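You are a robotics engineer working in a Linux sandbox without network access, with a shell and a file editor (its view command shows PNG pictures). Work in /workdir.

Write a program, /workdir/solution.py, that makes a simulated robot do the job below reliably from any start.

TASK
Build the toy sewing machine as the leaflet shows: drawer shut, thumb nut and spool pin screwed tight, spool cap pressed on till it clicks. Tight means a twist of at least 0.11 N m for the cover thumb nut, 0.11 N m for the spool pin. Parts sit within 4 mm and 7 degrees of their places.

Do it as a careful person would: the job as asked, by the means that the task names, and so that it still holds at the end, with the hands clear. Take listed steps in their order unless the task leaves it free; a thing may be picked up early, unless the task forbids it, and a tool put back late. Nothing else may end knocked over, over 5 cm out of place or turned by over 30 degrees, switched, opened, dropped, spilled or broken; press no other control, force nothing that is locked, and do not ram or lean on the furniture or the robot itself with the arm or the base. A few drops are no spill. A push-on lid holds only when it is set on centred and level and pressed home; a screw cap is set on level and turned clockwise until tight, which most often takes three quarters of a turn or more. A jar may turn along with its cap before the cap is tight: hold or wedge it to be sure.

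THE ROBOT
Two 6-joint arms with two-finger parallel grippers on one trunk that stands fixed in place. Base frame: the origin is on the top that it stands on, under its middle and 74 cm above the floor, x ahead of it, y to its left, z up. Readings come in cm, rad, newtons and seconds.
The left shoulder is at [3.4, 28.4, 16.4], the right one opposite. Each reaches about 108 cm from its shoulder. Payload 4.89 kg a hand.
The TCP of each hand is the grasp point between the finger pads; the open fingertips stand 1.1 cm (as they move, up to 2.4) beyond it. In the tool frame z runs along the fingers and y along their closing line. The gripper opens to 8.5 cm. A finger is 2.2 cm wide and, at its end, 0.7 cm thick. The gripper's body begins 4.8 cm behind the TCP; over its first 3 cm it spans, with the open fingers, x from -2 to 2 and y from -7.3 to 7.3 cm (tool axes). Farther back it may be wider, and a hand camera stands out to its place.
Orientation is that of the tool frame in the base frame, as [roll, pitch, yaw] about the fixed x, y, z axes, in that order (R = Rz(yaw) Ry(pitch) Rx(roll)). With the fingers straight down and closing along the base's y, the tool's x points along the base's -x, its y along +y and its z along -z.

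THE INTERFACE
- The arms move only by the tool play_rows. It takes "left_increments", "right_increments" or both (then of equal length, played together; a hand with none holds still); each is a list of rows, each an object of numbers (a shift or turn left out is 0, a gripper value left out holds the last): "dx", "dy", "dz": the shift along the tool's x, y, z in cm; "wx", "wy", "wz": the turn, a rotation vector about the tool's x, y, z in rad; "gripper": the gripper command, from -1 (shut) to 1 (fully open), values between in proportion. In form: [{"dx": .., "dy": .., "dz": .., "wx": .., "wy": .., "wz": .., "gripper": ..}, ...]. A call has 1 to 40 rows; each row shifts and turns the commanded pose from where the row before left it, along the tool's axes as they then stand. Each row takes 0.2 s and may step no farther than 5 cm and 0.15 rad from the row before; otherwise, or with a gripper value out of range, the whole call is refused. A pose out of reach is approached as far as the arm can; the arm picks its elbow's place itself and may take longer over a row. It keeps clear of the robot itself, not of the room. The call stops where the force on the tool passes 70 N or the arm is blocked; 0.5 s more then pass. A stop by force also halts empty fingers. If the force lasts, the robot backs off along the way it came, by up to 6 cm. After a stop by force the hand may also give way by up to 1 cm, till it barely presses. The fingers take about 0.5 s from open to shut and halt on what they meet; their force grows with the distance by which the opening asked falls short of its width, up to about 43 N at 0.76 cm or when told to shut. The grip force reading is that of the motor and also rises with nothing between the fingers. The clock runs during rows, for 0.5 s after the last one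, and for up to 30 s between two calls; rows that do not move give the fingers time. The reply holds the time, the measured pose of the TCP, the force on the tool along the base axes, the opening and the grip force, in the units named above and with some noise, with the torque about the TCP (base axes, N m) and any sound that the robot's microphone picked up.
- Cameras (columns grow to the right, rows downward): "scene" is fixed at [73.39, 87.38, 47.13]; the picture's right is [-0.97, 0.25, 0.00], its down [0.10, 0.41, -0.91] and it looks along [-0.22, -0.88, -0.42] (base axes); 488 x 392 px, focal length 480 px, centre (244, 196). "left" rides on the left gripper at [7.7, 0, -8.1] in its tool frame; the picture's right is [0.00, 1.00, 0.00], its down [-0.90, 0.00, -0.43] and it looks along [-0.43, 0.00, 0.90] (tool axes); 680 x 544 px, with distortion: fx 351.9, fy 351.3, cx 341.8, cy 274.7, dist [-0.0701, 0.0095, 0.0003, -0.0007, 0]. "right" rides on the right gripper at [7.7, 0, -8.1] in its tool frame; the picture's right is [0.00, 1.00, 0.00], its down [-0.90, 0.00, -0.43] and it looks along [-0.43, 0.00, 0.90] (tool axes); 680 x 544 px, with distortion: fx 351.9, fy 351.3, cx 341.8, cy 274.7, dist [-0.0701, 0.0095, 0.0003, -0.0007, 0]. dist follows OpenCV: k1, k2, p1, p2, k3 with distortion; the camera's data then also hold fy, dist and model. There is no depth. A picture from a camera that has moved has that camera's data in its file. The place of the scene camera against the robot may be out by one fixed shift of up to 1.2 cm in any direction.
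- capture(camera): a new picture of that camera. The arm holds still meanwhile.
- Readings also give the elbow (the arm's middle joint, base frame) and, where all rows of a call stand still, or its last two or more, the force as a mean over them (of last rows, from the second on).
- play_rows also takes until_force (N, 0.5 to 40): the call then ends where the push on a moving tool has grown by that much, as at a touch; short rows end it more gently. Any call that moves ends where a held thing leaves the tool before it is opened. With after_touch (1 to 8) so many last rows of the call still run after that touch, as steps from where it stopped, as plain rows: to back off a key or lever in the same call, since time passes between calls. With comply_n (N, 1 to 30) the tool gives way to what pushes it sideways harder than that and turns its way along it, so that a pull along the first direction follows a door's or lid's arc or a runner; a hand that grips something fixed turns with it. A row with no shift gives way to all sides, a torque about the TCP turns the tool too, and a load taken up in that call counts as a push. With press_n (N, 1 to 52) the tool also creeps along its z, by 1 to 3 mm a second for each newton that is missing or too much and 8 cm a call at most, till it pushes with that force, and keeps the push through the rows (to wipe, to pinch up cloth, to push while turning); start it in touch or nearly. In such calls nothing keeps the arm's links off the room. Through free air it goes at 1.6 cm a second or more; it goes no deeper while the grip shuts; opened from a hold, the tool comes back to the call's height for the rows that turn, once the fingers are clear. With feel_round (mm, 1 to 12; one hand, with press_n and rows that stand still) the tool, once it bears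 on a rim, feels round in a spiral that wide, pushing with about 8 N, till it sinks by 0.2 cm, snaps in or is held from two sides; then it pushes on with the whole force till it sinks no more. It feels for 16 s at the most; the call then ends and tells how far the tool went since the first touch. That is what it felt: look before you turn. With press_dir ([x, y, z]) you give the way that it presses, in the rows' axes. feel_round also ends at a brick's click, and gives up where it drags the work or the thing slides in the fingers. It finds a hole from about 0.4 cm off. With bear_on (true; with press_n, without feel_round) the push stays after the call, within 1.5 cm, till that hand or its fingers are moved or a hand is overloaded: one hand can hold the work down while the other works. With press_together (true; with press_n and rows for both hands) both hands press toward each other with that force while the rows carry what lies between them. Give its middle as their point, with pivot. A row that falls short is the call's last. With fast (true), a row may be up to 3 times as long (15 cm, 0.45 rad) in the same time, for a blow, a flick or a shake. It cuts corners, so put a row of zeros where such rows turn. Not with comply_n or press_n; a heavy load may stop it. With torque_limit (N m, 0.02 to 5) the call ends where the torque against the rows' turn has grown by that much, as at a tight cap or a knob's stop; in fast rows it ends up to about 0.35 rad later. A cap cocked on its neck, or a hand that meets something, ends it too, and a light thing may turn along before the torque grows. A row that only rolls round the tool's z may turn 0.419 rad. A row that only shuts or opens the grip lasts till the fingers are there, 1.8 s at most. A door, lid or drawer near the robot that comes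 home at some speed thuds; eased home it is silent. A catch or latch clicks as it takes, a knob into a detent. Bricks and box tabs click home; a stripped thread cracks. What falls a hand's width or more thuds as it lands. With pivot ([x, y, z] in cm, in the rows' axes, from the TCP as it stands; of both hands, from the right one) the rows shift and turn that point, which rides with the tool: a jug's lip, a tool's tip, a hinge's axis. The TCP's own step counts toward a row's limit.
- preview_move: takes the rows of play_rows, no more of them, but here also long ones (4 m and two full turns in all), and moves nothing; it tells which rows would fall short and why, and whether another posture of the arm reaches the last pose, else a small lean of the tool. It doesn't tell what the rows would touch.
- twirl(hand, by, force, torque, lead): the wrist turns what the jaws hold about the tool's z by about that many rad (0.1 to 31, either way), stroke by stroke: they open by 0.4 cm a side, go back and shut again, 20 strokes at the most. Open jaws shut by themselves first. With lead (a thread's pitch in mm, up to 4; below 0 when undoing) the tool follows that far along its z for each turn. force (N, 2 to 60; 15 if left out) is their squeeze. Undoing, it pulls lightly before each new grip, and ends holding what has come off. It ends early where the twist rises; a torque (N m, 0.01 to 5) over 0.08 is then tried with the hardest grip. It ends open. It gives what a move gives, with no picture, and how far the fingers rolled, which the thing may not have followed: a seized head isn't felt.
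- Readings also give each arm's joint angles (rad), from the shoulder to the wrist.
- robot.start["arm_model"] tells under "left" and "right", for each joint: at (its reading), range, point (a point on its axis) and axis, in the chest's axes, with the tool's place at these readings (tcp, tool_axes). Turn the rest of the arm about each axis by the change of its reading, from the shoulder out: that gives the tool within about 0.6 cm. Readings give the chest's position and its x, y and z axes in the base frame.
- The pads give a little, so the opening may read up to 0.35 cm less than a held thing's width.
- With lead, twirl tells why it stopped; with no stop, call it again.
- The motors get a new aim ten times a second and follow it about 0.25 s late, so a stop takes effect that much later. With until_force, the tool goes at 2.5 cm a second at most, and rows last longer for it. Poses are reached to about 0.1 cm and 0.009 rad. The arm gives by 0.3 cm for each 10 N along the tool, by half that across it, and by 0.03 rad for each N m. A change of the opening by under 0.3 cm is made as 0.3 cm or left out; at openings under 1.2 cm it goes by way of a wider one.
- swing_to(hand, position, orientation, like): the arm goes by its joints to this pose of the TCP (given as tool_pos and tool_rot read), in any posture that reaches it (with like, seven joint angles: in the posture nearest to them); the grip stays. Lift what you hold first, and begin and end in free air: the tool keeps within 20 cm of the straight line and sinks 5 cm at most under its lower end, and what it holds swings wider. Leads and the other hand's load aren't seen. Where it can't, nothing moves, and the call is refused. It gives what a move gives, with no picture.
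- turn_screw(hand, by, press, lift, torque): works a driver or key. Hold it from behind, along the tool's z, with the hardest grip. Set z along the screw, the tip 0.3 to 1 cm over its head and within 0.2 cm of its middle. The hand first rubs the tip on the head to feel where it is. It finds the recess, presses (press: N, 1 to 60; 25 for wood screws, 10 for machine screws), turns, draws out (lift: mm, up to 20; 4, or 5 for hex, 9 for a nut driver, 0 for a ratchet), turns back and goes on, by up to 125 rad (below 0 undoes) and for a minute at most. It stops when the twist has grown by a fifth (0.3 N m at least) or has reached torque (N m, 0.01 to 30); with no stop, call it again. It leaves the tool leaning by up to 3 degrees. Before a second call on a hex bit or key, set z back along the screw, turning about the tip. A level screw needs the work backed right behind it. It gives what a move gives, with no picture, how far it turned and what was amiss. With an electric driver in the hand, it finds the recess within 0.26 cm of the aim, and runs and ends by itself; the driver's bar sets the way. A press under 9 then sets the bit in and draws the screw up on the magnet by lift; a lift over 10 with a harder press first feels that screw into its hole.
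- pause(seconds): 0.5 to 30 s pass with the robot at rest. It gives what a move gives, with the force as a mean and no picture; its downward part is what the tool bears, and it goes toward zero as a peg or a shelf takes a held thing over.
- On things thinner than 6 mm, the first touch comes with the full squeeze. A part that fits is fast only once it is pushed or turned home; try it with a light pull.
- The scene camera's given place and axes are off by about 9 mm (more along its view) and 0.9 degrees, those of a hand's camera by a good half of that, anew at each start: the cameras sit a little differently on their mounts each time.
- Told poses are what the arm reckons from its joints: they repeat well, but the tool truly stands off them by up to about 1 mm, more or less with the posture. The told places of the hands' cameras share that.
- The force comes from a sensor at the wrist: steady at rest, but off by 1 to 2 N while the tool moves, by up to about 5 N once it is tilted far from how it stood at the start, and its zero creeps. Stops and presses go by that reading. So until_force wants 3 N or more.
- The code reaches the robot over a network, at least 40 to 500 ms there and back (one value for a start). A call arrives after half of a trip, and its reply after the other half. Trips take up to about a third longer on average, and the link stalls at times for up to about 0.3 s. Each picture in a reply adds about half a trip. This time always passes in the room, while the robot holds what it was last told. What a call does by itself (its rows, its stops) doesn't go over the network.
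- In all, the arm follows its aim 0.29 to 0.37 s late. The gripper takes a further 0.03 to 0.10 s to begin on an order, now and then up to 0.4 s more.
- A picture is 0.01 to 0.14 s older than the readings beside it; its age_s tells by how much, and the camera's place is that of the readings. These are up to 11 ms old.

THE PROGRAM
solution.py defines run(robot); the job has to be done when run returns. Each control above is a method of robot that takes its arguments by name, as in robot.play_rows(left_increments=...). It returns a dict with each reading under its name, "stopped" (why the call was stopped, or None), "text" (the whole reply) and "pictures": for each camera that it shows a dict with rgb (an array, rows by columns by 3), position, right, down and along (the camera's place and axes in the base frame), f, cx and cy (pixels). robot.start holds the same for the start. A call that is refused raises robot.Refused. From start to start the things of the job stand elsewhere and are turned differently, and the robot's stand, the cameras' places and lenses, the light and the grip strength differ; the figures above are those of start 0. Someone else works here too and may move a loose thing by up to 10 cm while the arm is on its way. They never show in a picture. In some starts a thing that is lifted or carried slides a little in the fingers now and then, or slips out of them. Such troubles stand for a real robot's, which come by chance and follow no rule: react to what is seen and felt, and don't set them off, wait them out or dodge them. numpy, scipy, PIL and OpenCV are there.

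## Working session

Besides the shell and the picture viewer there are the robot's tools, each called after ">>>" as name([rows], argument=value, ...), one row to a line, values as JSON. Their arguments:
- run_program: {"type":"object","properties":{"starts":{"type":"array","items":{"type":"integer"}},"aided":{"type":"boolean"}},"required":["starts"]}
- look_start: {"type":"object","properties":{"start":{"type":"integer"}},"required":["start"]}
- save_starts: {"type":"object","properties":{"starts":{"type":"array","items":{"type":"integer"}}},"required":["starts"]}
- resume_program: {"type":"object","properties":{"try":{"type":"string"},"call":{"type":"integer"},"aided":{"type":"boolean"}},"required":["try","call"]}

Start 0 reads:
time: 0.0
left_tool_pos: [42.37, 21.33, 33.69]
left_tool_rot: [3.142, 0.0, 3.141]
left_wrist_force: [-0.3, 0.1, -0.1]
left_moment: [-0.01, -0.04, 0.0]
left_finger_gap: 8.51
left_grasp_force: 0.0
left_joint angles: [0.19, -0.227, 0.0, 1.796, 1.569, 1.571, 0.19]
left_elbow: [-3.53, 43.11, 57.78]
right_tool_pos: [60.01, -18.49, 32.03]
right_tool_rot: [-3.141, -0.002, 3.14]
right_wrist_force: [0.0, -0.1, -0.1]
right_moment: [0.0, 0.0, 0.0]
right_finger_gap: 8.51
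right_grasp_force: 0.0
right_joint angles: [0.182, 0.195, 0.0, 1.422, 1.616, 1.571, 0.182]
right_elbow: [14.0, -39.79, 58.11]
chest position: [0.0, 0.0, 16.39]
chest axes: [[1.0, 0.0, 0.0], [0.0, 1.0, 0.0], [0.0, 0.0, 1.0]]
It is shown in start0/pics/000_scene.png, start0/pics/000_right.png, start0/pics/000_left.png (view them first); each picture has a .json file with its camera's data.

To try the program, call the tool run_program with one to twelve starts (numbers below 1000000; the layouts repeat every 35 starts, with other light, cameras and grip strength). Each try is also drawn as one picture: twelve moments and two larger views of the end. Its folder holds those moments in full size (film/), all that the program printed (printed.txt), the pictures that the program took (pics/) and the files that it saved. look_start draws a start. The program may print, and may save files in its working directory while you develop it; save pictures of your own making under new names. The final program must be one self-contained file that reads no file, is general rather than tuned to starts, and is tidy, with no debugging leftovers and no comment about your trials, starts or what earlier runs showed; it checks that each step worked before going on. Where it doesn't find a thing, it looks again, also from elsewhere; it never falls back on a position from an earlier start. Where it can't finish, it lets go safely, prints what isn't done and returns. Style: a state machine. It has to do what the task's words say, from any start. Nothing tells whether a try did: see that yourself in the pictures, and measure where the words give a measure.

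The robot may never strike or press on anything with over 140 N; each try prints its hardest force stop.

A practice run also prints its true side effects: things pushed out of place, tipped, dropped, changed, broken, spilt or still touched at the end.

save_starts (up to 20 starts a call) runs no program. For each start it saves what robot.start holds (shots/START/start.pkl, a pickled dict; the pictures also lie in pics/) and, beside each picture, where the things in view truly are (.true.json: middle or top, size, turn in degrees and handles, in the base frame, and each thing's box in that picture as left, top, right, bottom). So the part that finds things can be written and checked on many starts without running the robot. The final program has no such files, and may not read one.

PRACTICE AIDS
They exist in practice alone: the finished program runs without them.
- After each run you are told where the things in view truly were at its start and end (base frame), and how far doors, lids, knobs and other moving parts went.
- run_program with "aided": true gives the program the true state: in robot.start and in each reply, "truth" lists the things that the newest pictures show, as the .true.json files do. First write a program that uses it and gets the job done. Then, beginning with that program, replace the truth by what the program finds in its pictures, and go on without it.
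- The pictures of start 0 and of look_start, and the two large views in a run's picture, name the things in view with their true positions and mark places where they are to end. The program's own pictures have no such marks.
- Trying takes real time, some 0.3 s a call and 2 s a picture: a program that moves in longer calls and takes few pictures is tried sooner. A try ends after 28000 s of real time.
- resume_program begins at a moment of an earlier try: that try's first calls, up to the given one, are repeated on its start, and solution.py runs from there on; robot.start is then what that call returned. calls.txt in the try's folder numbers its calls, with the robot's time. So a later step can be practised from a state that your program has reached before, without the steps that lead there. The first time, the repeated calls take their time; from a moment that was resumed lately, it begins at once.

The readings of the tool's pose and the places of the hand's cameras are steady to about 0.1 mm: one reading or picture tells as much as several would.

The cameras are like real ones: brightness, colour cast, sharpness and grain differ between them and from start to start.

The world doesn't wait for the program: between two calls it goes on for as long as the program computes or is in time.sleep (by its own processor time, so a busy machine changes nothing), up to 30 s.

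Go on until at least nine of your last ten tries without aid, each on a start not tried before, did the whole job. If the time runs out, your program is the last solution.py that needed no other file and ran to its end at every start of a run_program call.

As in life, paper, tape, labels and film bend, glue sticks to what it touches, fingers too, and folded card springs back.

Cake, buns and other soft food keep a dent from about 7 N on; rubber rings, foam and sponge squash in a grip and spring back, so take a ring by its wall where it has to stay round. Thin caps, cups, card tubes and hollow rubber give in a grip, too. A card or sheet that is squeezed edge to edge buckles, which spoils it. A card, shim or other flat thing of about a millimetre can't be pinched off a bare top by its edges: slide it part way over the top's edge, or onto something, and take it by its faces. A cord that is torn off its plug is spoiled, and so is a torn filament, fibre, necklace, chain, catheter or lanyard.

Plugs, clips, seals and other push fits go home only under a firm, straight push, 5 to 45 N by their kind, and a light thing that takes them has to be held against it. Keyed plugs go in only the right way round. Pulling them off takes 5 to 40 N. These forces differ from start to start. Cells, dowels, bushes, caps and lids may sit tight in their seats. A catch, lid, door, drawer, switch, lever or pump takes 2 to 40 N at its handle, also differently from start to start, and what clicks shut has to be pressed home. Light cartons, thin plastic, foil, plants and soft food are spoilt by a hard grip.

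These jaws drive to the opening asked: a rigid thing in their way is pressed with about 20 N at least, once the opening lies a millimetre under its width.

```bash
cd /workdir && ls -laR . | head -50 && cat start0/pics/*.json; nproc; python3 -V; free -g
```

```text
.:
total 16
drwxr-xr-x  4 agent agent 4096 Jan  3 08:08 .
drwxr-xr-x 22 root  root  4096 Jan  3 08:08 ..
drwxr-xr-x  2 agent agent 4096 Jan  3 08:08 pics
drwxr-xr-x  3 agent agent 4096 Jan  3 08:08 start0

./pics:
total 8
drwxr-xr-x 2 agent agent 4096 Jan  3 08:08 .
drwxr-xr-x 4 agent agent 4096 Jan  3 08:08 ..

./start0:
total 12
drwxr-xr-x 3 agent agent 4096 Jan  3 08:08 .
drwxr-xr-x 4 agent agent 4096 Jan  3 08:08 ..
drwxr-xr-x 2 agent agent 4096 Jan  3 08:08 pics

./start0/pics:
total 1336
drwxr-xr-x 2 agent agent   4096 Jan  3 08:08 .
drwxr-xr-x 3 agent agent   4096 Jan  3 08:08 ..
-rw-r--r-- 1 agent agent    271 Jan  1  1970 000_left.json
-rw-r--r-- 1 agent agent 518107 Jan  1  1970 000_left.png
-rw-r--r-- 1 agent agent    273 Jan  1  1970 000_right.json
-rw-r--r-- 1 agent agent 467900 Jan  1  1970 000_right.png
-rw-r--r-- 1 agent agent    195 Jan  1  1970 000_scene.json
-rw-r--r-- 1 agent agent 355293 Jan  1  1970 000_scene.png
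{"position": [34.65, 21.34, 41.86], "right": [0.001, 1.0, -0.001], "down": [0.9024, -0.0005, 0.4308], "along": [0.4308, -0.0013, -0.9024], "f": 351.9, "cx": 341.8, "cy": 274.7, "fy": 351.3, "dist": [-0.0701, 0.0095, 0.0003, -0.0007, 0], "model": "radial", "age_s": 0.096}{"position": [52.43, -18.57, 40.1], "right": [0.0013, 1.0, -0.0004], "down": [0.9033, -0.0011, 0.4291], "along": [0.4291, -0.0009, -0.9033], "f": 351.9, "cx": 341.8, "cy": 274.7, "fy": 351.3, "dist": [-0.0701, 0.0095, 0.0003, -0.0007, 0], "model": "radial", "age_s": 0.118}{"position": [73.39, 87.38, 47.13], "right": [-0.9695, 0.2451, 0.0], "down": [0.1026, 0.4056, -0.9083], "along": [-0.2226, -0.8806, -0.4184], "f": 479.9, "cx": 244.0, "cy": 196.0, "age_s": 0.093}2
Python 3.13.15
               total        used        free      shared  buff/cache   available
Mem:               3           0           3           0           0           3
Swap:              0           0           0
```

View /workdir/start0/pics/000_scene.png

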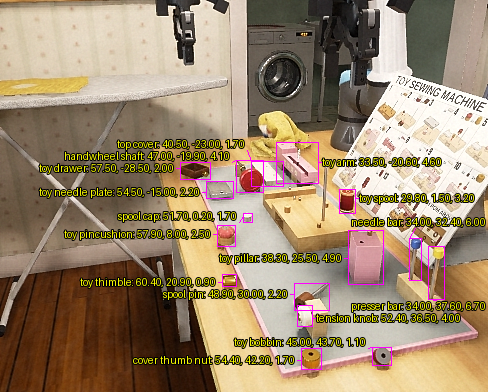

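View /workdir/start0/pics/000_right.png

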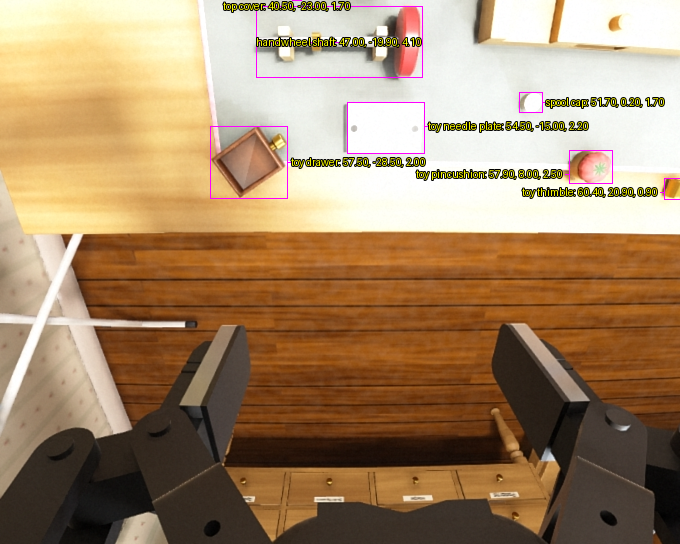

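View /workdir/start0/pics/000_left.png

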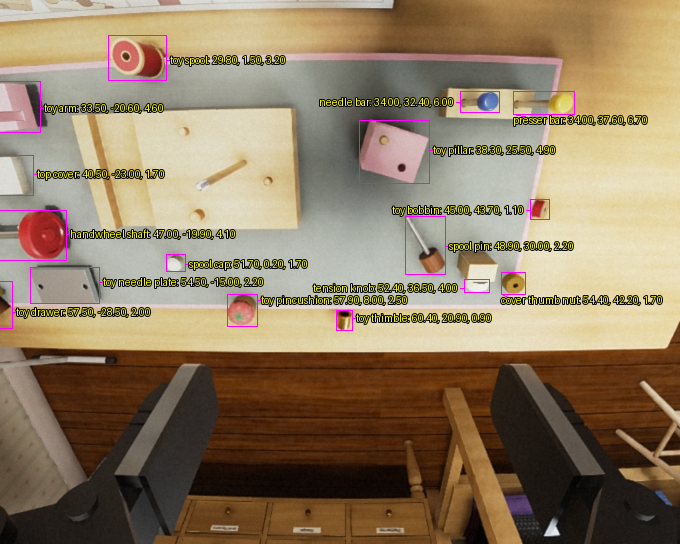

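>>> save_starts(starts=[0,1,2,3,4,5,6,7,8,9,10,11])

```text
shots/0: start.pkl, pics/000_scene.true.json, pics/000_right.true.json, pics/000_left.true.json
shots/1: start.pkl, pics/000_scene.true.json, pics/000_right.true.json, pics/000_left.true.json
shots/2: start.pkl, pics/000_scene.true.json, pics/000_right.true.json, pics/000_left.true.json
shots/3: start.pkl, pics/000_scene.true.json, pics/000_right.true.json, pics/000_left.true.json
shots/4: start.pkl, pics/000_scene.true.json, pics/000_right.true.json, pics/000_left.true.json
shots/5: start.pkl, pics/000_scene.true.json, pics/000_right.true.json, pics/000_left.true.json
shots/6: start.pkl, pics/000_scene.true.json, pics/000_right.true.json, pics/000_left.true.json
shots/7: start.pkl, pics/000_scene.true.json, pics/000_right.true.json, pics/000_left.true.json
shots/8: start.pkl, pics/000_scene.true.json, pics/000_right.true.json, pics/000_left.true.json
shots/9: start.pkl, pics/000_scene.true.json, pics/000_right.true.json, pics/000_left.true.json
shots/10: start.pkl, pics/000_scene.true.json, pics/000_right.true.json, pics/000_left.true.json
shots/11: start.pkl, pics/000_scene.true.json, pics/000_right.true.json, pics/000_left.true.json
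```

>>> look_start(start=1)

```text
time: 0.0
left_tool_pos: [59.58, 19.65, 29.09]
left_tool_rot: [-3.142, 0.0, 3.142]
left_wrist_force: [0.0, 0.1, -0.2]
left_moment: [-0.02, 0.0, 0.0]
left_finger_gap: 8.51
left_grasp_force: 0.1
left_joint angles: [0.162, 0.178, 0.0, 1.518, 1.698, 1.571, 0.162]
left_elbow: [13.28, 40.1, 58.19]
right_tool_pos: [40.66, -24.48, 33.0]
right_tool_rot: [3.141, 0.0, -3.141]
right_wrist_force: [0.2, 0.0, -0.1]
right_moment: [0.0, 0.03, 0.0]
right_finger_gap: 8.51
right_grasp_force: 0.0
right_joint angles: [0.115, -0.305, 0.0, 1.869, 1.564, 1.571, 0.115]
right_elbow: [-6.81, -42.8, 56.91]
chest position: [0.0, -0.01, 16.41]
chest axes: [[1.0, 0.0, 0.0], [0.0, 1.0, 0.0], [0.0, 0.0, 1.0]]
pictures: runs/002_start1/pics/000_scene.png, runs/002_start1/pics/000_right.png, runs/002_start1/pics/000_left.png
```

```bash
cd /workdir && ls -R shots/0 && cat shots/0/pics/000_scene.true.json; echo; cat shots/0/pics/000_left.true.json; python3 -c "
import pickle
d=pickle.load(open('shots/0/start.pkl','rb'))
for k,v in d.items():
    if k!='pictures': print(k,repr(v))
for k,v in d['pictures'].items(): print(k,{a:b for a,b in v.items() if a!='rgb'})
"; pip list 2>/dev/null; which gcc g++ cc
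```

```text
shots/0:
pics
start.pkl

shots/0/pics:
000_left.json
000_left.png
000_left.true.json
000_right.json
000_right.png
000_right.true.json
000_scene.json
000_scene.png
000_scene.true.json
{"time_s": 0.0, "things": [{"name": "toy drawer", "centre": [57.5, -28.5, 2.0], "size": [4.9, 7.5, 2.0], "yaw": -148.0, "tilt": 0, "foot_top_z": [1.0, 3.0], "box": [180, 162, 210, 179]}, {"name": "toy bobbin", "centre": [45.0, 43.7, 1.1], "size": [2.1, 2.0, 1.2], "yaw": 23.0, "tilt": 43, "foot_top_z": [-0.2, 2.5], "box": [372, 347, 391, 365]}, {"name": "toy needle plate", "centre": [54.5, -15.0, 2.2], "size": [7.6, 4.8, 0.9], "yaw": 90.0, "tilt": 0, "foot_top_z": [1.7, 2.6], "box": [206, 181, 233, 198]}, {"name": "toy thimble", "centre": [60.4, 20.9, 0.9], "size": [1.9, 1.9, 2.2], "yaw": 81.0, "tilt": 89, "foot_top_z": [-0.3, 2.2], "box": [222, 274, 236, 286]}, {"name": "toy pincushion", "centre": [57.9, 8.0, 2.5], "size": [3.3, 3.3, 3.0], "yaw": -75.0, "tilt": 0, "foot_top_z": [1.0, 4.0], "box": [217, 225, 235, 246]}, {"name": "toy pillar", "centre": [38.3, 25.5, 4.9], "size": [5.0, 4.2, 7.8], "yaw": -106.0, "tilt": 0, "foot_top_z": [1.0, 8.8], "box": [348, 230, 383, 284]}, {"name": "tension knob", "centre": [52.4, 36.5, 4.0], "size": [2.8, 2.8, 3.0], "yaw": 90.0, "tilt": 93, "foot_top_z": [2.5, 5.4], "box": [297, 305, 312, 326]}, {"name": "toy arm", "centre": [33.5, -20.6, 4.6], "size": [19.2, 4.2, 7.1], "yaw": 90.0, "tilt": 0, "foot_top_z": [1.0, 8.1], "box": [276, 142, 318, 183]}, {"name": "handwheel shaft", "centre": [47.0, -19.9, 4.1], "size": [14.0, 5.6, 5.6], "yaw": 90.0, "tilt": 0, "foot_top_z": [1.3, 6.9], "box": [236, 160, 263, 192]}, {"name": "top cover", "centre": [40.5, -23.0, 1.7], "size": [14.0, 4.2, 1.4], "yaw": 90.0, "tilt": 0, "foot_top_z": [1.0, 2.4], "box":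 [251, 161, 283, 186]}, {"name": "needle bar", "centre": [34.0, 32.4, 6.0], "size": [1.4, 1.4, 9.9], "yaw": 90.0, "tilt": 0, "foot_top_z": [1.0, 10.9], "box": [409, 238, 421, 280]}, {"name": "presser bar", "centre": [34.0, 37.6, 6.7], "size": [1.4, 1.4, 11.3], "yaw": 90.0, "tilt": 0, "foot_top_z": [1.0, 12.3], "box": [428, 246, 444, 299]}, {"name": "toy spool", "centre": [29.8, 1.5, 3.2], "size": [3.1, 2.9, 4.4], "yaw": -108.0, "tilt": 0, "foot_top_z": [1.0, 5.4], "box": [339, 189, 355, 213]}, {"name": "cover thumb nut", "centre": [54.4, 42.2, 1.7], "size": [2.5, 2.4, 1.4], "yaw": -131.0, "tilt": 0, "foot_top_z": [1.0, 2.4], "box": [301, 348, 321, 369]}, {"name": "spool pin", "centre": [48.9, 30.0, 2.2], "size": [2.5, 2.5, 7.4], "yaw": 123.0, "tilt": 90, "foot_top_z": [0.8, 3.7], "box": [294, 283, 329, 310]}, {"name": "spool cap", "centre": [51.7, 0.2, 1.7], "size": [1.8, 1.8, 1.4], "yaw": -78.0, "tilt": 0, "foot_top_z": [1.0, 2.4], "box": [243, 213, 252, 222]}]}
{"time_s": 0.0, "things": [{"name": "toy drawer", "centre": [57.5, -28.5, 2.0], "size": [4.9, 7.5, 2.0], "yaw": -148.0, "tilt": 0, "foot_top_z": [1.0, 3.0], "box": [-16, 281, 12, 328]}, {"name": "toy bobbin", "centre": [45.0, 43.7, 1.1], "size": [2.1, 2.0, 1.2], "yaw": 23.0, "tilt": 43, "foot_top_z": [-0.2, 2.5], "box": [530, 199, 549, 219]}, {"name": "toy needle plate", "centre": [54.5, -15.0, 2.2], "size": [7.6, 4.8, 0.9], "yaw": 90.0, "tilt": 0, "foot_top_z": [1.7, 2.6], "box": [30, 267, 99, 303]}, {"name": "toy thimble", "centre": [60.4, 20.9, 0.9], "size": [1.9, 1.9, 2.2], "yaw": 81.0, "tilt": 89, "foot_top_z": [-0.3, 2.2], "box": [336, 310, 352, 330]}, {"name": "toy pincushion", "centre": [57.9, 8.0, 2.5], "size": [3.3, 3.3, 3.0], "yaw": -75.0, "tilt": 0, "foot_top_z": [1.0, 4.0], "box": [227, 294, 257, 326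]}, {"name": "toy pillar", "centre": [38.3, 25.5, 4.9], "size": [5.0, 4.2, 7.8], "yaw": -106.0, "tilt": 0, "foot_top_z": [1.0, 8.8], "box": [359, 120, 429, 183]}, {"name": "tension knob", "centre": [52.4, 36.5, 4.0], "size": [2.8, 2.8, 3.0], "yaw": 90.0, "tilt": 93, "foot_top_z": [2.5, 5.4], "box": [464, 279, 489, 292]}, {"name": "toy arm", "centre": [33.5, -20.6, 4.6], "size": [19.2, 4.2, 7.1], "yaw": 90.0, "tilt": 0, "foot_top_z": [1.0, 8.1], "box": [-13, 81, 40, 132]}, {"name": "handwheel shaft", "centre": [47.0, -19.9, 4.1], "size": [14.0, 5.6, 5.6], "yaw": 90.0, "tilt": 0, "foot_top_z": [1.3, 6.9], "box": [-16, 210, 66, 260]}, {"name": "top cover", "centre": [40.5, -23.0, 1.7], "size": [14.0, 4.2, 1.4], "yaw": 90.0, "tilt": 0, "foot_top_z": [1.0, 2.4], "box": [-15, 155, 33, 195]}, {"name": "needle bar", "centre": [34.0, 32.4, 6.0], "size": [1.4, 1.4, 9.9], "yaw": 90.0, "tilt": 0, "foot_top_z": [1.0, 10.9], "box": [460, 91, 499, 112]}, {"name": "presser bar", "centre": [34.0, 37.6, 6.7], "size": [1.4, 1.4, 11.3], "yaw": 90.0, "tilt": 0, "foot_top_z": [1.0, 12.3], "box": [513, 91, 574, 114]}, {"name": "toy spool", "centre": [29.8, 1.5, 3.2], "size": [3.1, 2.9, 4.4], "yaw": -108.0, "tilt": 0, "foot_top_z": [1.0, 5.4], "box": [108, 35, 166, 80]}, {"name": "cover thumb nut", "centre": [54.4, 42.2, 1.7], "size": [2.5, 2.4, 1.4], "yaw": -131.0, "tilt": 0, "foot_top_z": [1.0, 2.4], "box": [501, 272, 525, 294]}, {"name": "spool pin", "centre": [48.9, 30.0, 2.2], "size": [2.5, 2.5, 7.4], "yaw": 123.0, "tilt": 90, "foot_top_z": [0.8, 3.7], "box": [405, 216, 445, 274]}, {"name": "spool cap", "centre": [51.7, 0.2, 1.7], "size": [1.8, 1.8, 1.4], "yaw": -78.0, "tilt": 0, "foot_top_z": [1.0, 2.4], "box": [166, 254, 185, 271]}]}stopped None
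text 'time: 0.0\nleft_tool_pos: [42.37, 21.33, 33.69]\nleft_tool_rot: [3.142, 0.0, 3.141]\nleft_wrist_force: [-0.3, 0.1, -0.1]\nleft_moment: [-0.01, -0.04, 0.0]\nleft_finger_gap: 8.51\nleft_grasp_force: 0.0\nleft_joint angles: [0.19, -0.227, 0.0, 1.796, 1.569, 1.571, 0.19]\nleft_elbow: [-3.53, 43.11, 57.78]\nright_tool_pos: [60.01, -18.49, 32.03]\nright_tool_rot: [-3.141, -0.002, 3.14]\nright_wrist_force: [0.0, -0.1, -0.1]\nright_moment: [0.0, 0.0, 0.0]\nright_finger_gap: 8.51\nright_grasp_force: 0.0\nright_joint angles: [0.182, 0.195, 0.0, 1.422, 1.616, 1.571, 0.182]\nright_elbow: [14.0, -39.79, 58.11]\nchest position: [0.0, 0.0, 16.39]\nchest axes: [[1.0, 0.0, 0.0], [0.0, 1.0, 0.0], [0.0, 0.0, 1.0]]'
time 0.0
left_tool_pos [42.37, 21.33, 33.69]
left_tool_rot [3.142, 0.0, 3.141]
left_wrist_force [-0.3, 0.1, -0.1]
left_moment [-0.01, -0.04, 0.0]
left_finger_gap 8.51
left_grasp_force 0.0
left_joint angles [0.19, -0.227, 0.0, 1.796, 1.569, 1.571, 0.19]
left_elbow [-3.53, 43.11, 57.78]
right_tool_pos [60.01, -18.49, 32.03]
right_tool_rot [-3.141, -0.002, 3.14]
right_wrist_force [0.0, -0.1, -0.1]
right_moment [0.0, 0.0, 0.0]
right_finger_gap 8.51
right_grasp_force 0.0
right_joint angles [0.182, 0.195, 0.0, 1.422, 1.616, 1.571, 0.182]
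right_elbow [14.0, -39.79, 58.11]
chest position [0.0, 0.0, 16.39]
chest axes [[1.0, 0.0, 0.0], [0.0, 1.0, 0.0], [0.0, 0.0, 1.0]]
arm_model {'left': {'at': [0.19059, -0.22724, 0.00017, 1.79577, 1.5687, 1.57045, 0.18989], 'range': [[-2.96706, 2.96706], [-1.65806, 1.95477], [0.0, 0.0], [0.03491, 2.86234], [-1.15192, 4.76475], [-2.96706, 2.96706], [-3.05433, 3.05433]], 'point': [[6.0, 42.0, 0.0], [3.38, 28.45, 0.0], [3.38, 28.45, 0.0], [-3.53, 43.13, 41.41], [34.96, 35.7, 41.5], [32.55, 23.23, 41.5], [42.37, 21.33, 31.51]], 'axis': [[0.0, 0.0, -1.0], [0.1895, 0.9819, 0.0], [0.0, 0.0, 0.0], [0.1895, 0.9819, 0.0], [-0.1895, -0.9819, 0.0], [0.9819, -0.1895, 0.0002], [-0.0001, 0.0004, 1.0]], 'slides': [False, False, False, False, False, False, False], 'tcp': [42.37, 21.32, 17.3], 'tool_axes': [[-1.0, 0.0008, -0.0001], [0.0008, 1.0, -0.0004], [0.0001, -0.0004, -1.0]]}, 'right': {'at': [0.18082, 0.19548, 0.0, 1.42262, 1.61652, 1.57045, 0.18221], 'range': [[-2.96706, 2.96706], [-1.65806, 1.95477], [0.0, 0.0], [0.03491, 2.86234], [-1.15192, 4.76475], [-2.96706, 2.96706], [-3.05433, 3.05433]], 'point': [[6.0, -42.0, 0.0], [3.52, -28.42, 0.0], [3.52, -28.42, 0.0], [14.0, -39.83, 41.69], [52.52, -32.78, 39.84], [50.23, -20.29, 39.84], [60.05, -18.49, 29.82]], 'axis': [[0.0, 0.0, 1.0], [-0.1798, 0.9837, 0.0], [0.0, 0.0, 0.0], [-0.1798, 0.9837, 0.0], [0.1798, -0.9837, 0.0], [-0.9837, -0.1798, 0.0016], [-0.0016, 0.0, -1.0]], 'slides': [False, False, False, False, False, False, False], 'tcp': [60.03, -18.49, 15.62], 'tool_axes': [[-1.0, 0.0014, 0.0016], [0.0014, 1.0, 0.0], [-0.0016, 0.0, -1.0]]}}
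scene {'position': array([73.39, 87.38, 47.13]), 'right': array([-0.9695,  0.2451,  0.    ]), 'down': array([ 0.1026,  0.4056, -0.9083]), 'along': array([-0.2226, -0.8806, -0.4184]), 'f': 479.9, 'cx': 244.0, 'cy': 196.0, 'age_s': 0.093}
right {'position': array([ 52.43, -18.57,  40.1 ]), 'right': array([ 1.3e-03,  1.0e+00, -4.0e-04]), 'down': array([ 0.9033, -0.0011,  0.4291]), 'along': array([ 4.291e-01, -9.000e-04, -9.033e-01]), 'f': 351.9, 'cx': 341.8, 'cy': 274.7, 'fy': 351.3, 'dist': array([-0.0701,  0.0095,  0.0003, -0.0007,  0.    ]), 'model': 'radial', 'age_s': 0.118}
left {'position': array([34.65, 21.34, 41.86]), 'right': array([ 0.001,  1.   , -0.001]), 'down': array([ 9.024e-01, -5.000e-04,  4.308e-01]), 'along': array([ 0.4308, -0.0013, -0.9024]), 'f': 351.9, 'cx': 341.8, 'cy': 274.7, 'fy': 351.3, 'dist': array([-0.0701,  0.0095,  0.0003, -0.0007,  0.    ]), 'model': 'radial', 'age_s': 0.096}which: no gcc in (/usr/local/sbin:/usr/local/bin:/usr/sbin:/usr/bin:/sbin:/bin)
which: no g++ in (/usr/local/sbin:/usr/local/bin:/usr/sbin:/usr/bin:/sbin:/bin)
which: no cc in (/usr/local/sbin:/usr/local/bin:/usr/sbin:/usr/bin:/sbin:/bin)
```

View /workdir/runs/002_start1/pics/000_scene.png

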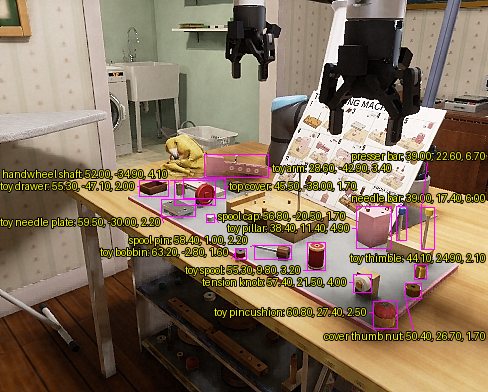

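View /workdir/runs/002_start1/pics/000_right.png

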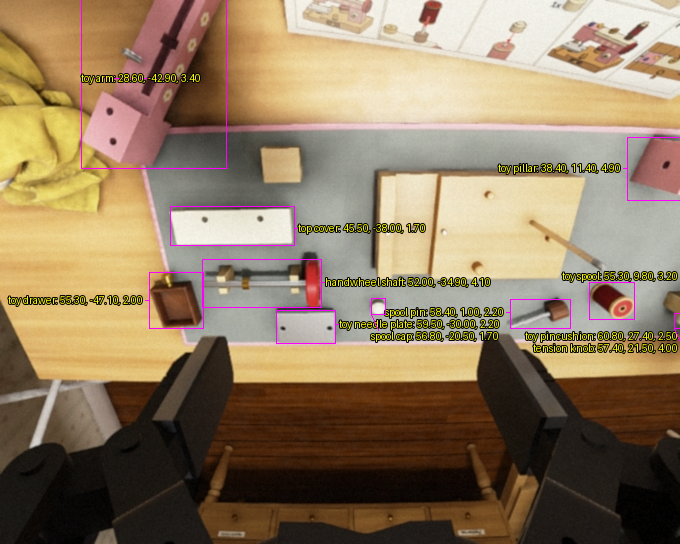

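>>> save_starts(starts=[12,13,14,15,16,17,18,19,20,21,22,23])

```text
shots/12: start.pkl, pics/000_scene.true.json, pics/000_right.true.json, pics/000_left.true.json
shots/13: start.pkl, pics/000_scene.true.json, pics/000_right.true.json, pics/000_left.true.json
shots/14: start.pkl, pics/000_scene.true.json, pics/000_right.true.json, pics/000_left.true.json
shots/15: start.pkl, pics/000_scene.true.json, pics/000_right.true.json, pics/000_left.true.json
shots/16: start.pkl, pics/000_scene.true.json, pics/000_right.true.json, pics/000_left.true.json
shots/17: start.pkl, pics/000_scene.true.json, pics/000_right.true.json, pics/000_left.true.json
shots/18: start.pkl, pics/000_scene.true.json, pics/000_right.true.json, pics/000_left.true.json
shots/19: start.pkl, pics/000_scene.true.json, pics/000_right.true.json, pics/000_left.true.json
shots/20: start.pkl, pics/000_scene.true.json, pics/000_right.true.json, pics/000_left.true.json
shots/21: start.pkl, pics/000_scene.true.json, pics/000_right.true.json, pics/000_left.true.json
shots/22: start.pkl, pics/000_scene.true.json, pics/000_right.true.json, pics/000_left.true.json
shots/23: start.pkl, pics/000_scene.true.json, pics/000_right.true.json, pics/000_left.true.json
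```

```bash
cd /workdir && python3 -c "
import cv2,scipy,numpy,PIL;print(cv2.__version__,scipy.__version__,numpy.__version__,PIL.__version__)
import pkgutil;print([m.name for m in pkgutil.iter_modules() if 'site-packages' in str(m.module_finder)])"
cat > tab.py <<'E'
import json,glob,sys,os
D={}
for s in sorted(int(x) for x in os.listdir('shots')):
    for f in glob.glob(f'shots/{s}/pics/*.true.json'):
        for t in json.load(open(f))['things']:
            D.setdefault(t['name'],{})[s]=t
for n,v in D.items():
    if len(sys.argv)>1 and not any(a in n for a in sys.argv[1:]): continue
    print(n)
    for s,t in v.items(): print('  ',s,t['centre'],t['size'],t['yaw'],t['tilt'],t['foot_top_z'],{k:x for k,x in t.items() if k not in('name','centre','size','yaw','tilt','foot_top_z','box')} or '')
E
python3 tab.py | awk '!/^   (1[2-9]|2[0-9]) /'
```

```text
4.12.0 1.16.1 2.3.5 12.3.0
['OpenGL', 'PIL', 'absl', 'etils', 'fsspec', 'glfw', 'importlib_resources', 'mujoco', 'numpy', 'scipy', 'typing_extensions', 'zipp']
toy drawer
   0 [57.5, -28.5, 2.0] [4.9, 7.5, 2.0] -148.0 0 [1.0, 3.0] 
   1 [55.3, -47.1, 2.0] [4.9, 7.5, 2.0] -85.0 0 [1.0, 3.0] 
   2 [62.0, -32.2, 2.0] [4.9, 7.5, 2.0] 10.0 0 [1.0, 3.0] 
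   3 [61.6, -37.4, 2.0] [4.9, 7.5, 2.0] -3.0 0 [1.0, 3.0] 
   4 [61.4, -32.7, 2.0] [4.9, 7.5, 2.0] 106.0 0 [1.0, 3.0] 
   5 [64.7, -12.2, 1.7] [4.9, 7.5, 2.0] 148.0 14 [-0.2, 3.7] 
   6 [57.2, -31.5, 2.0] [4.9, 7.5, 2.0] -101.0 0 [1.0, 3.0] 
   7 [59.4, -28.8, 2.0] [4.9, 7.5, 2.0] -155.0 0 [1.0, 3.0] 
   8 [55.4, -39.1, 1.7] [4.9, 7.5, 2.0] -78.0 16 [-0.1, 3.5] 
   9 [63.2, -33.8, 1.8] [4.9, 7.5, 2.0] -125.0 12 [0.0, 3.7] 
   10 [62.8, -28.9, 2.0] [4.9, 7.5, 2.0] -116.0 0 [1.0, 3.0] 
   11 [63.0, -43.8, 2.0] [4.9, 7.5, 2.0] -11.0 0 [1.0, 3.0] 
toy bobbin
   0 [45.0, 43.7, 1.1] [2.1, 2.0, 1.2] 23.0 43 [-0.2, 2.5] 
   1 [63.2, -2.8, 1.6] [2.1, 2.0, 1.2] -59.0 0 [1.0, 2.2] 
   2 [35.6, 15.7, 1.6] [2.1, 2.0, 1.2] -27.0 0 [1.0, 2.2] 
   3 [52.1, 26.6, 1.6] [2.1, 2.0, 1.2] 107.0 0 [1.0, 2.2] 
   4 [37.6, 22.0, 1.6] [2.1, 2.0, 1.2] -88.0 0 [1.0, 2.2] 
   5 [41.7, 5.2, 1.6] [2.1, 2.0, 1.2] 145.0 0 [1.0, 2.2] 
   6 [54.1, 40.9, 1.6] [2.1, 2.0, 1.2] 145.0 0 [1.0, 2.2] 
   7 [57.1, 18.0, 1.6] [2.1, 2.0, 1.2] 170.0 0 [1.0, 2.2] 
   8 [56.7, 15.9, 1.6] [2.1, 2.0, 1.2] 156.0 0 [1.0, 2.2] 
   9 [55.4, 30.8, 1.6] [2.1, 2.0, 1.2] -132.0 0 [1.0, 2.2] 
   10 [61.9, 27.9, 1.6] [2.1, 2.0, 1.2] -105.0 0 [1.0, 2.2] 
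   11 [63.3, 9.6, 1.6] [2.1, 2.0, 1.2] -116.0 0 [1.0, 2.2] 
toy needle plate
   0 [54.5, -15.0, 2.2] [7.6, 4.8, 0.9] 90.0 0 [1.7, 2.6] 
   1 [59.5, -30.0, 2.2] [7.6, 4.8, 0.9] 90.0 0 [1.7, 2.6] 
   2 [59.5, -15.0, 2.2] [7.6, 4.8, 0.9] 90.0 0 [1.7, 2.6] 
   3 [59.5, -25.0, 2.2] [7.6, 4.8, 0.9] 90.0 0 [1.7, 2.6] 
   4 [59.5, -15.0, 2.2] [7.6, 4.8, 0.9] 90.0 0 [1.7, 2.6] 
   5 [59.5, -30.0, 2.2] [7.6, 4.8, 0.9] 90.0 0 [1.7, 2.6] 
   6 [59.5, -15.0, 2.2] [7.6, 4.8, 0.9] 90.0 0 [1.7, 2.6] 
   7 [59.5, -15.0, 2.2] [7.6, 4.8, 0.9] 90.0 0 [1.7, 2.6] 
   8 [59.5, -20.0, 2.2] [7.6, 4.8, 0.9] 90.0 0 [1.7, 2.6] 
   9 [59.5, -15.0, 2.2] [7.6, 4.8, 0.9] 90.0 0 [1.7, 2.6] 
   10 [59.5, -20.0, 2.2] [7.6, 4.8, 0.9] 90.0 0 [1.7, 2.6] 
   11 [59.5, -30.0, 2.2] [7.6, 4.8, 0.9] 90.0 0 [1.7, 2.6] 
toy thimble
   0 [60.4, 20.9, 0.9] [1.9, 1.9, 2.2] 81.0 89 [-0.3, 2.2] 
   1 [44.1, 24.9, 2.1] [1.9, 1.9, 2.2] 176.0 0 [1.0, 3.2] 
   2 [61.0, 19.1, 2.1] [1.9, 1.9, 2.2] -113.0 0 [1.0, 3.2] 
   3 [63.0, -5.8, 2.1] [1.9, 1.9, 2.2] -67.0 0 [1.0, 3.2] 
   4 [47.1, 20.4, 2.1] [1.9, 1.9, 2.2] 103.0 0 [1.0, 3.2] 
   5 [32.9, -3.4, 0.9] [1.9, 1.9, 2.2] 88.0 89 [0.0, 1.9] 
   6 [65.0, 35.5, 0.9] [1.9, 1.9, 2.2] 83.0 89 [-0.4, 2.3] 
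   7 [58.0, 32.6, 2.1] [1.9, 1.9, 2.2] 69.0 0 [1.0, 3.2] 
   8 [43.0, 27.9, 2.1] [1.9, 1.9, 2.2] 143.0 0 [1.0, 3.2] 
   9 [63.0, 27.4, 2.1] [1.9, 1.9, 2.2] -143.0 0 [1.0, 3.2] 
   10 [31.8, 33.3, 1.0] [1.9, 1.9, 2.2] -92.0 90 [-0.1, 2.0] 
   11 [44.3, 14.0, 2.1] [1.9, 1.9, 2.2] 49.0 0 [1.0, 3.2] 
toy pincushion
   0 [57.9, 8.0, 2.5] [3.3, 3.3, 3.0] -75.0 0 [1.0, 4.0] 
   1 [60.8, 27.4, 2.5] [3.3, 3.3, 3.0] -82.0 0 [1.0, 4.0] 
   2 [54.3, 21.0, 2.5] [3.3, 3.3, 3.0] -64.0 0 [1.0, 4.0] 
   3 [49.4, 21.3, 2.5] [3.3, 3.3, 3.0] -30.0 0 [1.0, 4.0] 
   4 [35.7, 13.0, 2.5] [3.3, 3.3, 3.0] -66.0 0 [1.0, 4.0] 
   5 [45.2, 18.4, 2.5] [3.3, 3.3, 3.0] -127.0 0 [1.0, 4.0] 
   6 [51.8, 34.9, 2.5] [3.3, 3.3, 3.0] 48.0 0 [1.0, 4.0] 
   7 [59.7, 42.9, 2.5] [3.3, 3.3, 3.0] 82.0 0 [1.0, 4.0] 
   8 [53.6, 37.1, 2.5] [3.3, 3.3, 3.0] 118.0 0 [1.0, 4.0] 
   9 [54.8, -7.6, 2.5] [3.3, 3.3, 3.0] -16.0 0 [1.0, 4.0] 
   10 [43.7, 36.0, 2.5] [3.3, 3.3, 3.0] -160.0 0 [1.0, 4.0] 
   11 [64.9, 27.1, 2.0] [3.3, 3.3, 3.0] 77.0 24 [-0.2, 4.2] 
toy pillar
   0 [38.3, 25.5, 4.9] [5.0, 4.2, 7.8] -106.0 0 [1.0, 8.8] 
   1 [38.4, 11.4, 4.9] [5.0, 4.2, 7.8] -12.0 0 [1.0, 8.8] 
   2 [35.3, 22.6, 4.9] [5.0, 4.2, 7.8] 67.0 0 [1.0, 8.8] 
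   3 [69.3, 6.0, 2.5] [5.0, 4.2, 7.8] 9.0 90 [0.0, 5.0] 
   4 [53.0, 21.1, 4.9] [5.0, 4.2, 7.8] -151.0 0 [1.0, 8.8] 
   5 [59.1, 27.4, 4.9] [5.0, 4.2, 7.8] -57.0 0 [1.0, 8.8] 
   6 [39.5, 23.0, 4.9] [5.0, 4.2, 7.8] 90.0 0 [1.0, 8.8] 
   7 [49.2, 30.8, 4.9] [5.0, 4.2, 7.8] 127.0 0 [1.0, 8.8] 
   8 [46.5, 15.8, 4.9] [5.0, 4.2, 7.8] 122.0 0 [1.0, 8.8] 
   9 [63.4, 8.6, 4.9] [5.0, 4.2, 7.8] -31.0 0 [1.0, 8.8] 
   10 [39.5, 18.0, 4.9] [5.0, 4.2, 7.8] 90.0 0 [1.0, 8.8] 
   11 [43.4, -25.1, 4.9] [5.0, 4.2, 7.8] -13.0 0 [1.0, 8.8] 
tension knob
   0 [52.4, 36.5, 4.0] [2.8, 2.8, 3.0] 90.0 93 [2.5, 5.4] 
   1 [57.4, 21.5, 4.0] [2.8, 2.8, 3.0] 90.0 93 [2.5, 5.4] 
   2 [57.4, 36.5, 4.0] [2.8, 2.8, 3.0] 90.0 93 [2.5, 5.4] 
   3 [57.4, 26.5, 4.0] [2.8, 2.8, 3.0] 90.0 93 [2.5, 5.4] 
   4 [57.4, 36.5, 4.0] [2.8, 2.8, 3.0] 90.0 93 [2.5, 5.4] 
   5 [57.4, 21.5, 4.0] [2.8, 2.8, 3.0] 90.0 93 [2.5, 5.4] 
   6 [57.4, 36.5, 4.0] [2.8, 2.8, 3.0] 90.0 93 [2.5, 5.4] 
   7 [57.4, 36.5, 4.0] [2.8, 2.8, 3.0] 90.0 93 [2.5, 5.4] 
   8 [57.4, 31.5, 4.0] [2.8, 2.8, 3.0] 90.0 93 [2.5, 5.4] 
   9 [57.4, 36.5, 4.0] [2.8, 2.8, 3.0] 90.0 93 [2.5, 5.4] 
   10 [57.4, 31.5, 4.0] [2.8, 2.8, 3.0] 90.0 93 [2.5, 5.4] 
   11 [57.4, 21.5, 4.0] [2.8, 2.8, 3.0] 90.0 93 [2.5, 5.4] 
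toy arm
   0 [33.5, -20.6, 4.6] [19.2, 4.2, 7.1] 90.0 0 [1.0, 8.1] 
   1 [28.6, -42.9, 3.4] [19.2, 4.2, 7.1] 147.0 12 [-2.0, 8.8] 
   2 [38.5, -20.6, 4.6] [19.2, 4.2, 7.1] 90.0 0 [1.0, 8.1] 
   3 [30.6, -34.7, 3.5] [19.2, 4.2, 7.1] 154.0 12 [-2.0, 9.0] 
   4 [32.2, -26.8, 3.2] [19.2, 4.2, 7.1] -63.0 4 [-1.1, 7.5] 
   5 [29.5, -40.7, 3.5] [19.2, 4.2, 7.1] 141.0 13 [-1.9, 8.9] 
   6 [35.6, -19.9, 4.6] [19.2, 4.2, 7.1] 90.0 0 [1.0, 8.1] 
   7 [38.3, -23.3, 4.6] [19.2, 4.2, 7.1] 69.0 0 [1.0, 8.1] 
   8 [29.8, -36.0, 3.5] [19.2, 4.2, 7.1] -166.0 12 [-2.0, 9.0] 
   9 [38.5, -20.6, 4.6] [19.2, 4.2, 7.1] 90.0 0 [1.0, 8.1] 
   10 [38.5, -25.6, 4.6] [19.2, 4.2, 7.1] 90.0 0 [1.0, 8.1] 
   11 [28.3, -36.6, 3.4] [19.2, 4.2, 7.1] 175.0 11 [-2.0, 8.8] 
handwheel shaft
   0 [47.0, -19.9, 4.1] [14.0, 5.6, 5.6] 90.0 0 [1.3, 6.9] 
   1 [52.0, -34.9, 4.1] [14.0, 5.6, 5.6] 90.0 0 [1.3, 6.9] 
   2 [52.0, -19.9, 4.1] [14.0, 5.6, 5.6] 90.0 0 [1.3, 6.9] 
   3 [52.0, -29.9, 4.1] [14.0, 5.6, 5.6] 90.0 0 [1.3, 6.9] 
   4 [52.0, -19.9, 4.1] [14.0, 5.6, 5.6] 90.0 0 [1.3, 6.9] 
   5 [55.2, -46.1, 2.2] [14.0, 5.6, 5.6] -58.0 11 [-1.8, 6.1] 
   6 [62.5, -1.6, 2.7] [14.0, 5.6, 5.6] -90.0 16 [-1.8, 7.3] 
   7 [65.0, -2.2, 2.2] [14.0, 5.6, 5.6] -149.0 17 [-2.7, 7.1] 
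   8 [52.0, -24.9, 4.1] [14.0, 5.6, 5.6] 90.0 0 [1.3, 6.9] 
   9 [52.0, -19.9, 4.1] [14.0, 5.6, 5.6] 90.0 0 [1.3, 6.9] 
   10 [52.0, -24.9, 4.1] [14.0, 5.6, 5.6] 90.0 0 [1.3, 6.9] 
   11 [52.0, -34.9, 4.1] [14.0, 5.6, 5.6] 90.0 0 [1.3, 6.9] 
top cover
   0 [40.5, -23.0, 1.7] [14.0, 4.2, 1.4] 90.0 0 [1.0, 2.4] 
   1 [45.5, -38.0, 1.7] [14.0, 4.2, 1.4] 90.0 0 [1.0, 2.4] 
   2 [45.5, -23.0, 1.7] [14.0, 4.2, 1.4] 90.0 0 [1.0, 2.4] 
   3 [45.5, -33.0, 1.7] [14.0, 4.2, 1.4] 90.0 0 [1.0, 2.4] 
   4 [44.1, -21.1, 1.7] [14.0, 4.2, 1.4] 96.0 0 [1.0, 2.4] 
   5 [45.5, -38.0, 1.7] [14.0, 4.2, 1.4] 90.0 0 [1.0, 2.4] 
   6 [45.5, -23.0, 1.7] [14.0, 4.2, 1.4] 90.0 0 [1.0, 2.4] 
   7 [48.2, -22.5, 1.7] [14.0, 4.2, 1.4] -91.0 0 [1.0, 2.4] 
   8 [45.5, -28.0, 1.7] [14.0, 4.2, 1.4] 90.0 0 [1.0, 2.4] 
   9 [45.5, -23.0, 1.7] [14.0, 4.2, 1.4] 90.0 0 [1.0, 2.4] 
   10 [45.5, -28.0, 1.7] [14.0, 4.2, 1.4] 90.0 0 [1.0, 2.4] 
   11 [45.5, -38.0, 1.7] [14.0, 4.2, 1.4] 90.0 0 [1.0, 2.4] 
needle bar
   0 [34.0, 32.4, 6.0] [1.4, 1.4, 9.9] 90.0 0 [1.0, 10.9] 
   1 [39.0, 17.4, 6.0] [1.4, 1.4, 9.9] 90.0 0 [1.0, 10.9] 
   2 [39.0, 32.4, 6.0] [1.4, 1.4, 9.9] 90.0 0 [1.0, 10.9] 
   3 [39.0, 22.4, 6.0] [1.4, 1.4, 9.9] 90.0 0 [1.0, 10.9] 
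   4 [39.0, 32.4, 6.0] [1.4, 1.4, 9.9] 90.0 0 [1.0, 10.9] 
   5 [39.0, 17.4, 6.0] [1.4, 1.4, 9.9] 90.0 0 [1.0, 10.9] 
   6 [39.0, 32.4, 6.0] [1.4, 1.4, 9.9] 90.0 0 [1.0, 10.9] 
   7 [39.0, 32.4, 6.0] [1.4, 1.4, 9.9] 90.0 0 [1.0, 10.9] 
   8 [39.0, 27.4, 6.0] [1.4, 1.4, 9.9] 90.0 0 [1.0, 10.9] 
   9 [39.0, 32.4, 6.0] [1.4, 1.4, 9.9] 90.0 0 [1.0, 10.9] 
   10 [39.0, 27.4, 6.0] [1.4, 1.4, 9.9] 90.0 0 [1.0, 10.9] 
   11 [39.0, 17.4, 6.0] [1.4, 1.4, 9.9] 90.0 0 [1.0, 10.9] 
presser bar
   0 [34.0, 37.6, 6.7] [1.4, 1.4, 11.3] 90.0 0 [1.0, 12.3] 
   1 [39.0, 22.6, 6.7] [1.4, 1.4, 11.3] 90.0 0 [1.0, 12.3] 
   2 [39.0, 37.6, 6.7] [1.4, 1.4, 11.3] 90.0 0 [1.0, 12.3] 
   3 [39.0, 27.6, 6.7] [1.4, 1.4, 11.3] 90.0 0 [1.0, 12.3] 
   4 [39.0, 37.6, 6.7] [1.4, 1.4, 11.3] 90.0 0 [1.0, 12.3] 
   5 [39.0, 22.6, 6.7] [1.4, 1.4, 11.3] 90.0 0 [1.0, 12.3] 
   6 [39.0, 37.6, 6.7] [1.4, 1.4, 11.3] 90.0 0 [1.0, 12.3] 
   7 [39.0, 37.6, 6.7] [1.4, 1.4, 11.3] 90.0 0 [1.0, 12.3] 
   8 [39.0, 32.6, 6.7] [1.4, 1.4, 11.3] 90.0 0 [1.0, 12.3] 
   9 [39.0, 37.6, 6.7] [1.4, 1.4, 11.3] 90.0 0 [1.0, 12.3] 
   10 [39.0, 32.6, 6.7] [1.4, 1.4, 11.3] 90.0 0 [1.0, 12.3] 
   11 [39.0, 22.6, 6.7] [1.4, 1.4, 11.3] 90.0 0 [1.0, 12.3] 
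toy spool
   0 [29.8, 1.5, 3.2] [3.1, 2.9, 4.4] -108.0 0 [1.0, 5.4] 
   1 [55.3, 9.8, 3.2] [3.1, 2.9, 4.4] -127.0 0 [1.0, 5.4] 
   2 [31.3, 32.4, 1.5] [3.1, 2.9, 4.4] -89.0 90 [0.0, 3.0] 
   3 [67.4, 15.9, 1.5] [3.1, 2.9, 4.4] -98.0 90 [0.0, 3.0] 
   4 [67.0, 34.4, 1.5] [3.1, 2.9, 4.4] -92.0 90 [-0.6, 3.6] 
   5 [44.1, 31.9, 1.5] [3.1, 2.9, 4.4] 179.0 90 [0.0, 3.0] 
   6 [41.0, 42.9, 3.2] [3.1, 2.9, 4.4] -49.0 0 [1.0, 5.4] 
   7 [36.1, 9.9, 3.2] [3.1, 2.9, 4.4] -173.0 0 [1.0, 5.4] 
   8 [31.4, 33.4, 1.5] [3.1, 2.9, 4.4] -88.0 90 [0.0, 3.0] 
   9 [35.8, 16.2, 3.2] [3.1, 2.9, 4.4] -121.0 0 [1.0, 5.4] 
   10 [45.4, 16.7, 3.2] [3.1, 2.9, 4.4] -87.0 0 [1.0, 5.4] 
   11 [67.1, 1.0, 1.5] [3.1, 2.9, 4.4] 90.0 90 [-0.6, 3.6] 
cover thumb nut
   0 [54.4, 42.2, 1.7] [2.5, 2.4, 1.4] -131.0 0 [1.0, 2.4] 
   1 [50.4, 26.7, 1.7] [2.5, 2.4, 1.4] 82.0 0 [1.0, 2.4] 
   2 [43.2, 30.7, 1.7] [2.5, 2.4, 1.4] 148.0 0 [1.0, 2.4] 
   3 [52.8, 34.1, 1.2] [2.5, 2.4, 1.4] 5.0 29 [0.0, 2.5] 
   4 [34.8, 4.4, 1.7] [2.5, 2.4, 1.4] 45.0 0 [1.0, 2.4] 
   5 [33.8, 12.1, 1.3] [2.5, 2.4, 1.4] 143.0 40 [-0.3, 2.9] 
   6 [59.6, 29.7, 1.7] [2.5, 2.4, 1.4] 114.0 0 [1.0, 2.4] 
   7 [63.0, 6.8, 1.7] [2.5, 2.4, 1.4] 135.0 0 [1.0, 2.4] 
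   8 [34.9, 1.1, 1.7] [2.5, 2.4, 1.4] 25.0 0 [1.0, 2.4] 
   9 [49.8, 23.4, 1.7] [2.5, 2.4, 1.4] 101.0 0 [1.0, 2.4] 
   10 [54.9, 12.6, 1.7] [2.5, 2.4, 1.4] 87.0 0 [1.0, 2.4] 
   11 [57.5, 5.2, 1.7] [2.5, 2.4, 1.4] 109.0 0 [1.0, 2.4] 
spool pin
   0 [48.9, 30.0, 2.2] [2.5, 2.5, 7.4] 123.0 90 [0.8, 3.7] 
   1 [58.4, 1.0, 2.2] [2.5, 2.5, 7.4] -157.0 90 [0.8, 3.7] 
   2 [44.9, 38.8, 2.2] [2.5, 2.5, 7.4] 104.0 90 [0.8, 3.7] 
   3 [43.7, 21.2, 2.2] [2.5, 2.5, 7.4] 103.0 90 [0.8, 3.7] 
   4 [65.0, 19.5, 1.2] [2.5, 2.5, 7.4] 26.0 90 [-0.2, 2.7] 
   5 [38.6, 28.3, 2.2] [2.5, 2.5, 7.4] -142.0 90 [0.8, 3.7] 
   6 [52.3, 26.2, 2.2] [2.5, 2.5, 7.4] -173.0 90 [0.8, 3.7] 
   7 [63.9, 32.9, 2.2] [2.5, 2.5, 7.4] -126.0 90 [0.8, 3.7] 
   8 [61.1, 20.1, 2.2] [2.5, 2.5, 7.4] 119.0 90 [0.8, 3.7] 
   9 [54.6, 16.8, 2.2] [2.5, 2.5, 7.4] -29.0 90 [0.8, 3.7] 
   10 [53.5, 20.2, 2.2] [2.5, 2.5, 7.4] 120.0 90 [0.8, 3.7] 
   11 [40.9, 28.8, 2.2] [2.5, 2.5, 7.4] -163.0 90 [0.8, 3.7] 
spool cap
   0 [51.7, 0.2, 1.7] [1.8, 1.8, 1.4] -78.0 0 [1.0, 2.4] 
   1 [56.8, -20.5, 1.7] [1.8, 1.8, 1.4] 110.0 0 [1.0, 2.4] 
   2 [59.4, 12.3, 1.7] [1.8, 1.8, 1.4] -159.0 0 [1.0, 2.4] 
   3 [54.6, -11.9, 1.7] [1.8, 1.8, 1.4] -53.0 0 [1.0, 2.4] 
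   4 [60.1, 9.6, 1.7] [1.8, 1.8, 1.4] -141.0 0 [1.0, 2.4] 
   5 [56.8, -14.1, 1.7] [1.8, 1.8, 1.4] -8.0 0 [1.0, 2.4] 
   6 [54.5, -0.5, 1.7] [1.8, 1.8, 1.4] 128.0 0 [1.0, 2.4] 
   7 [55.0, 6.4, 1.7] [1.8, 1.8, 1.4] 153.0 0 [1.0, 2.4] 
   8 [57.1, -9.0, 1.7] [1.8, 1.8, 1.4] -16.0 0 [1.0, 2.4] 
   9 [54.7, 8.6, 1.7] [1.8, 1.8, 1.4] 103.0 0 [1.0, 2.4] 
   10 [62.3, 2.6, 1.7] [1.8, 1.8, 1.4] -10.0 0 [1.0, 2.4] 
   11 [60.5, -11.0, 1.7] [1.8, 1.8, 1.4] -49.0 0 [1.0, 2.4] 
```

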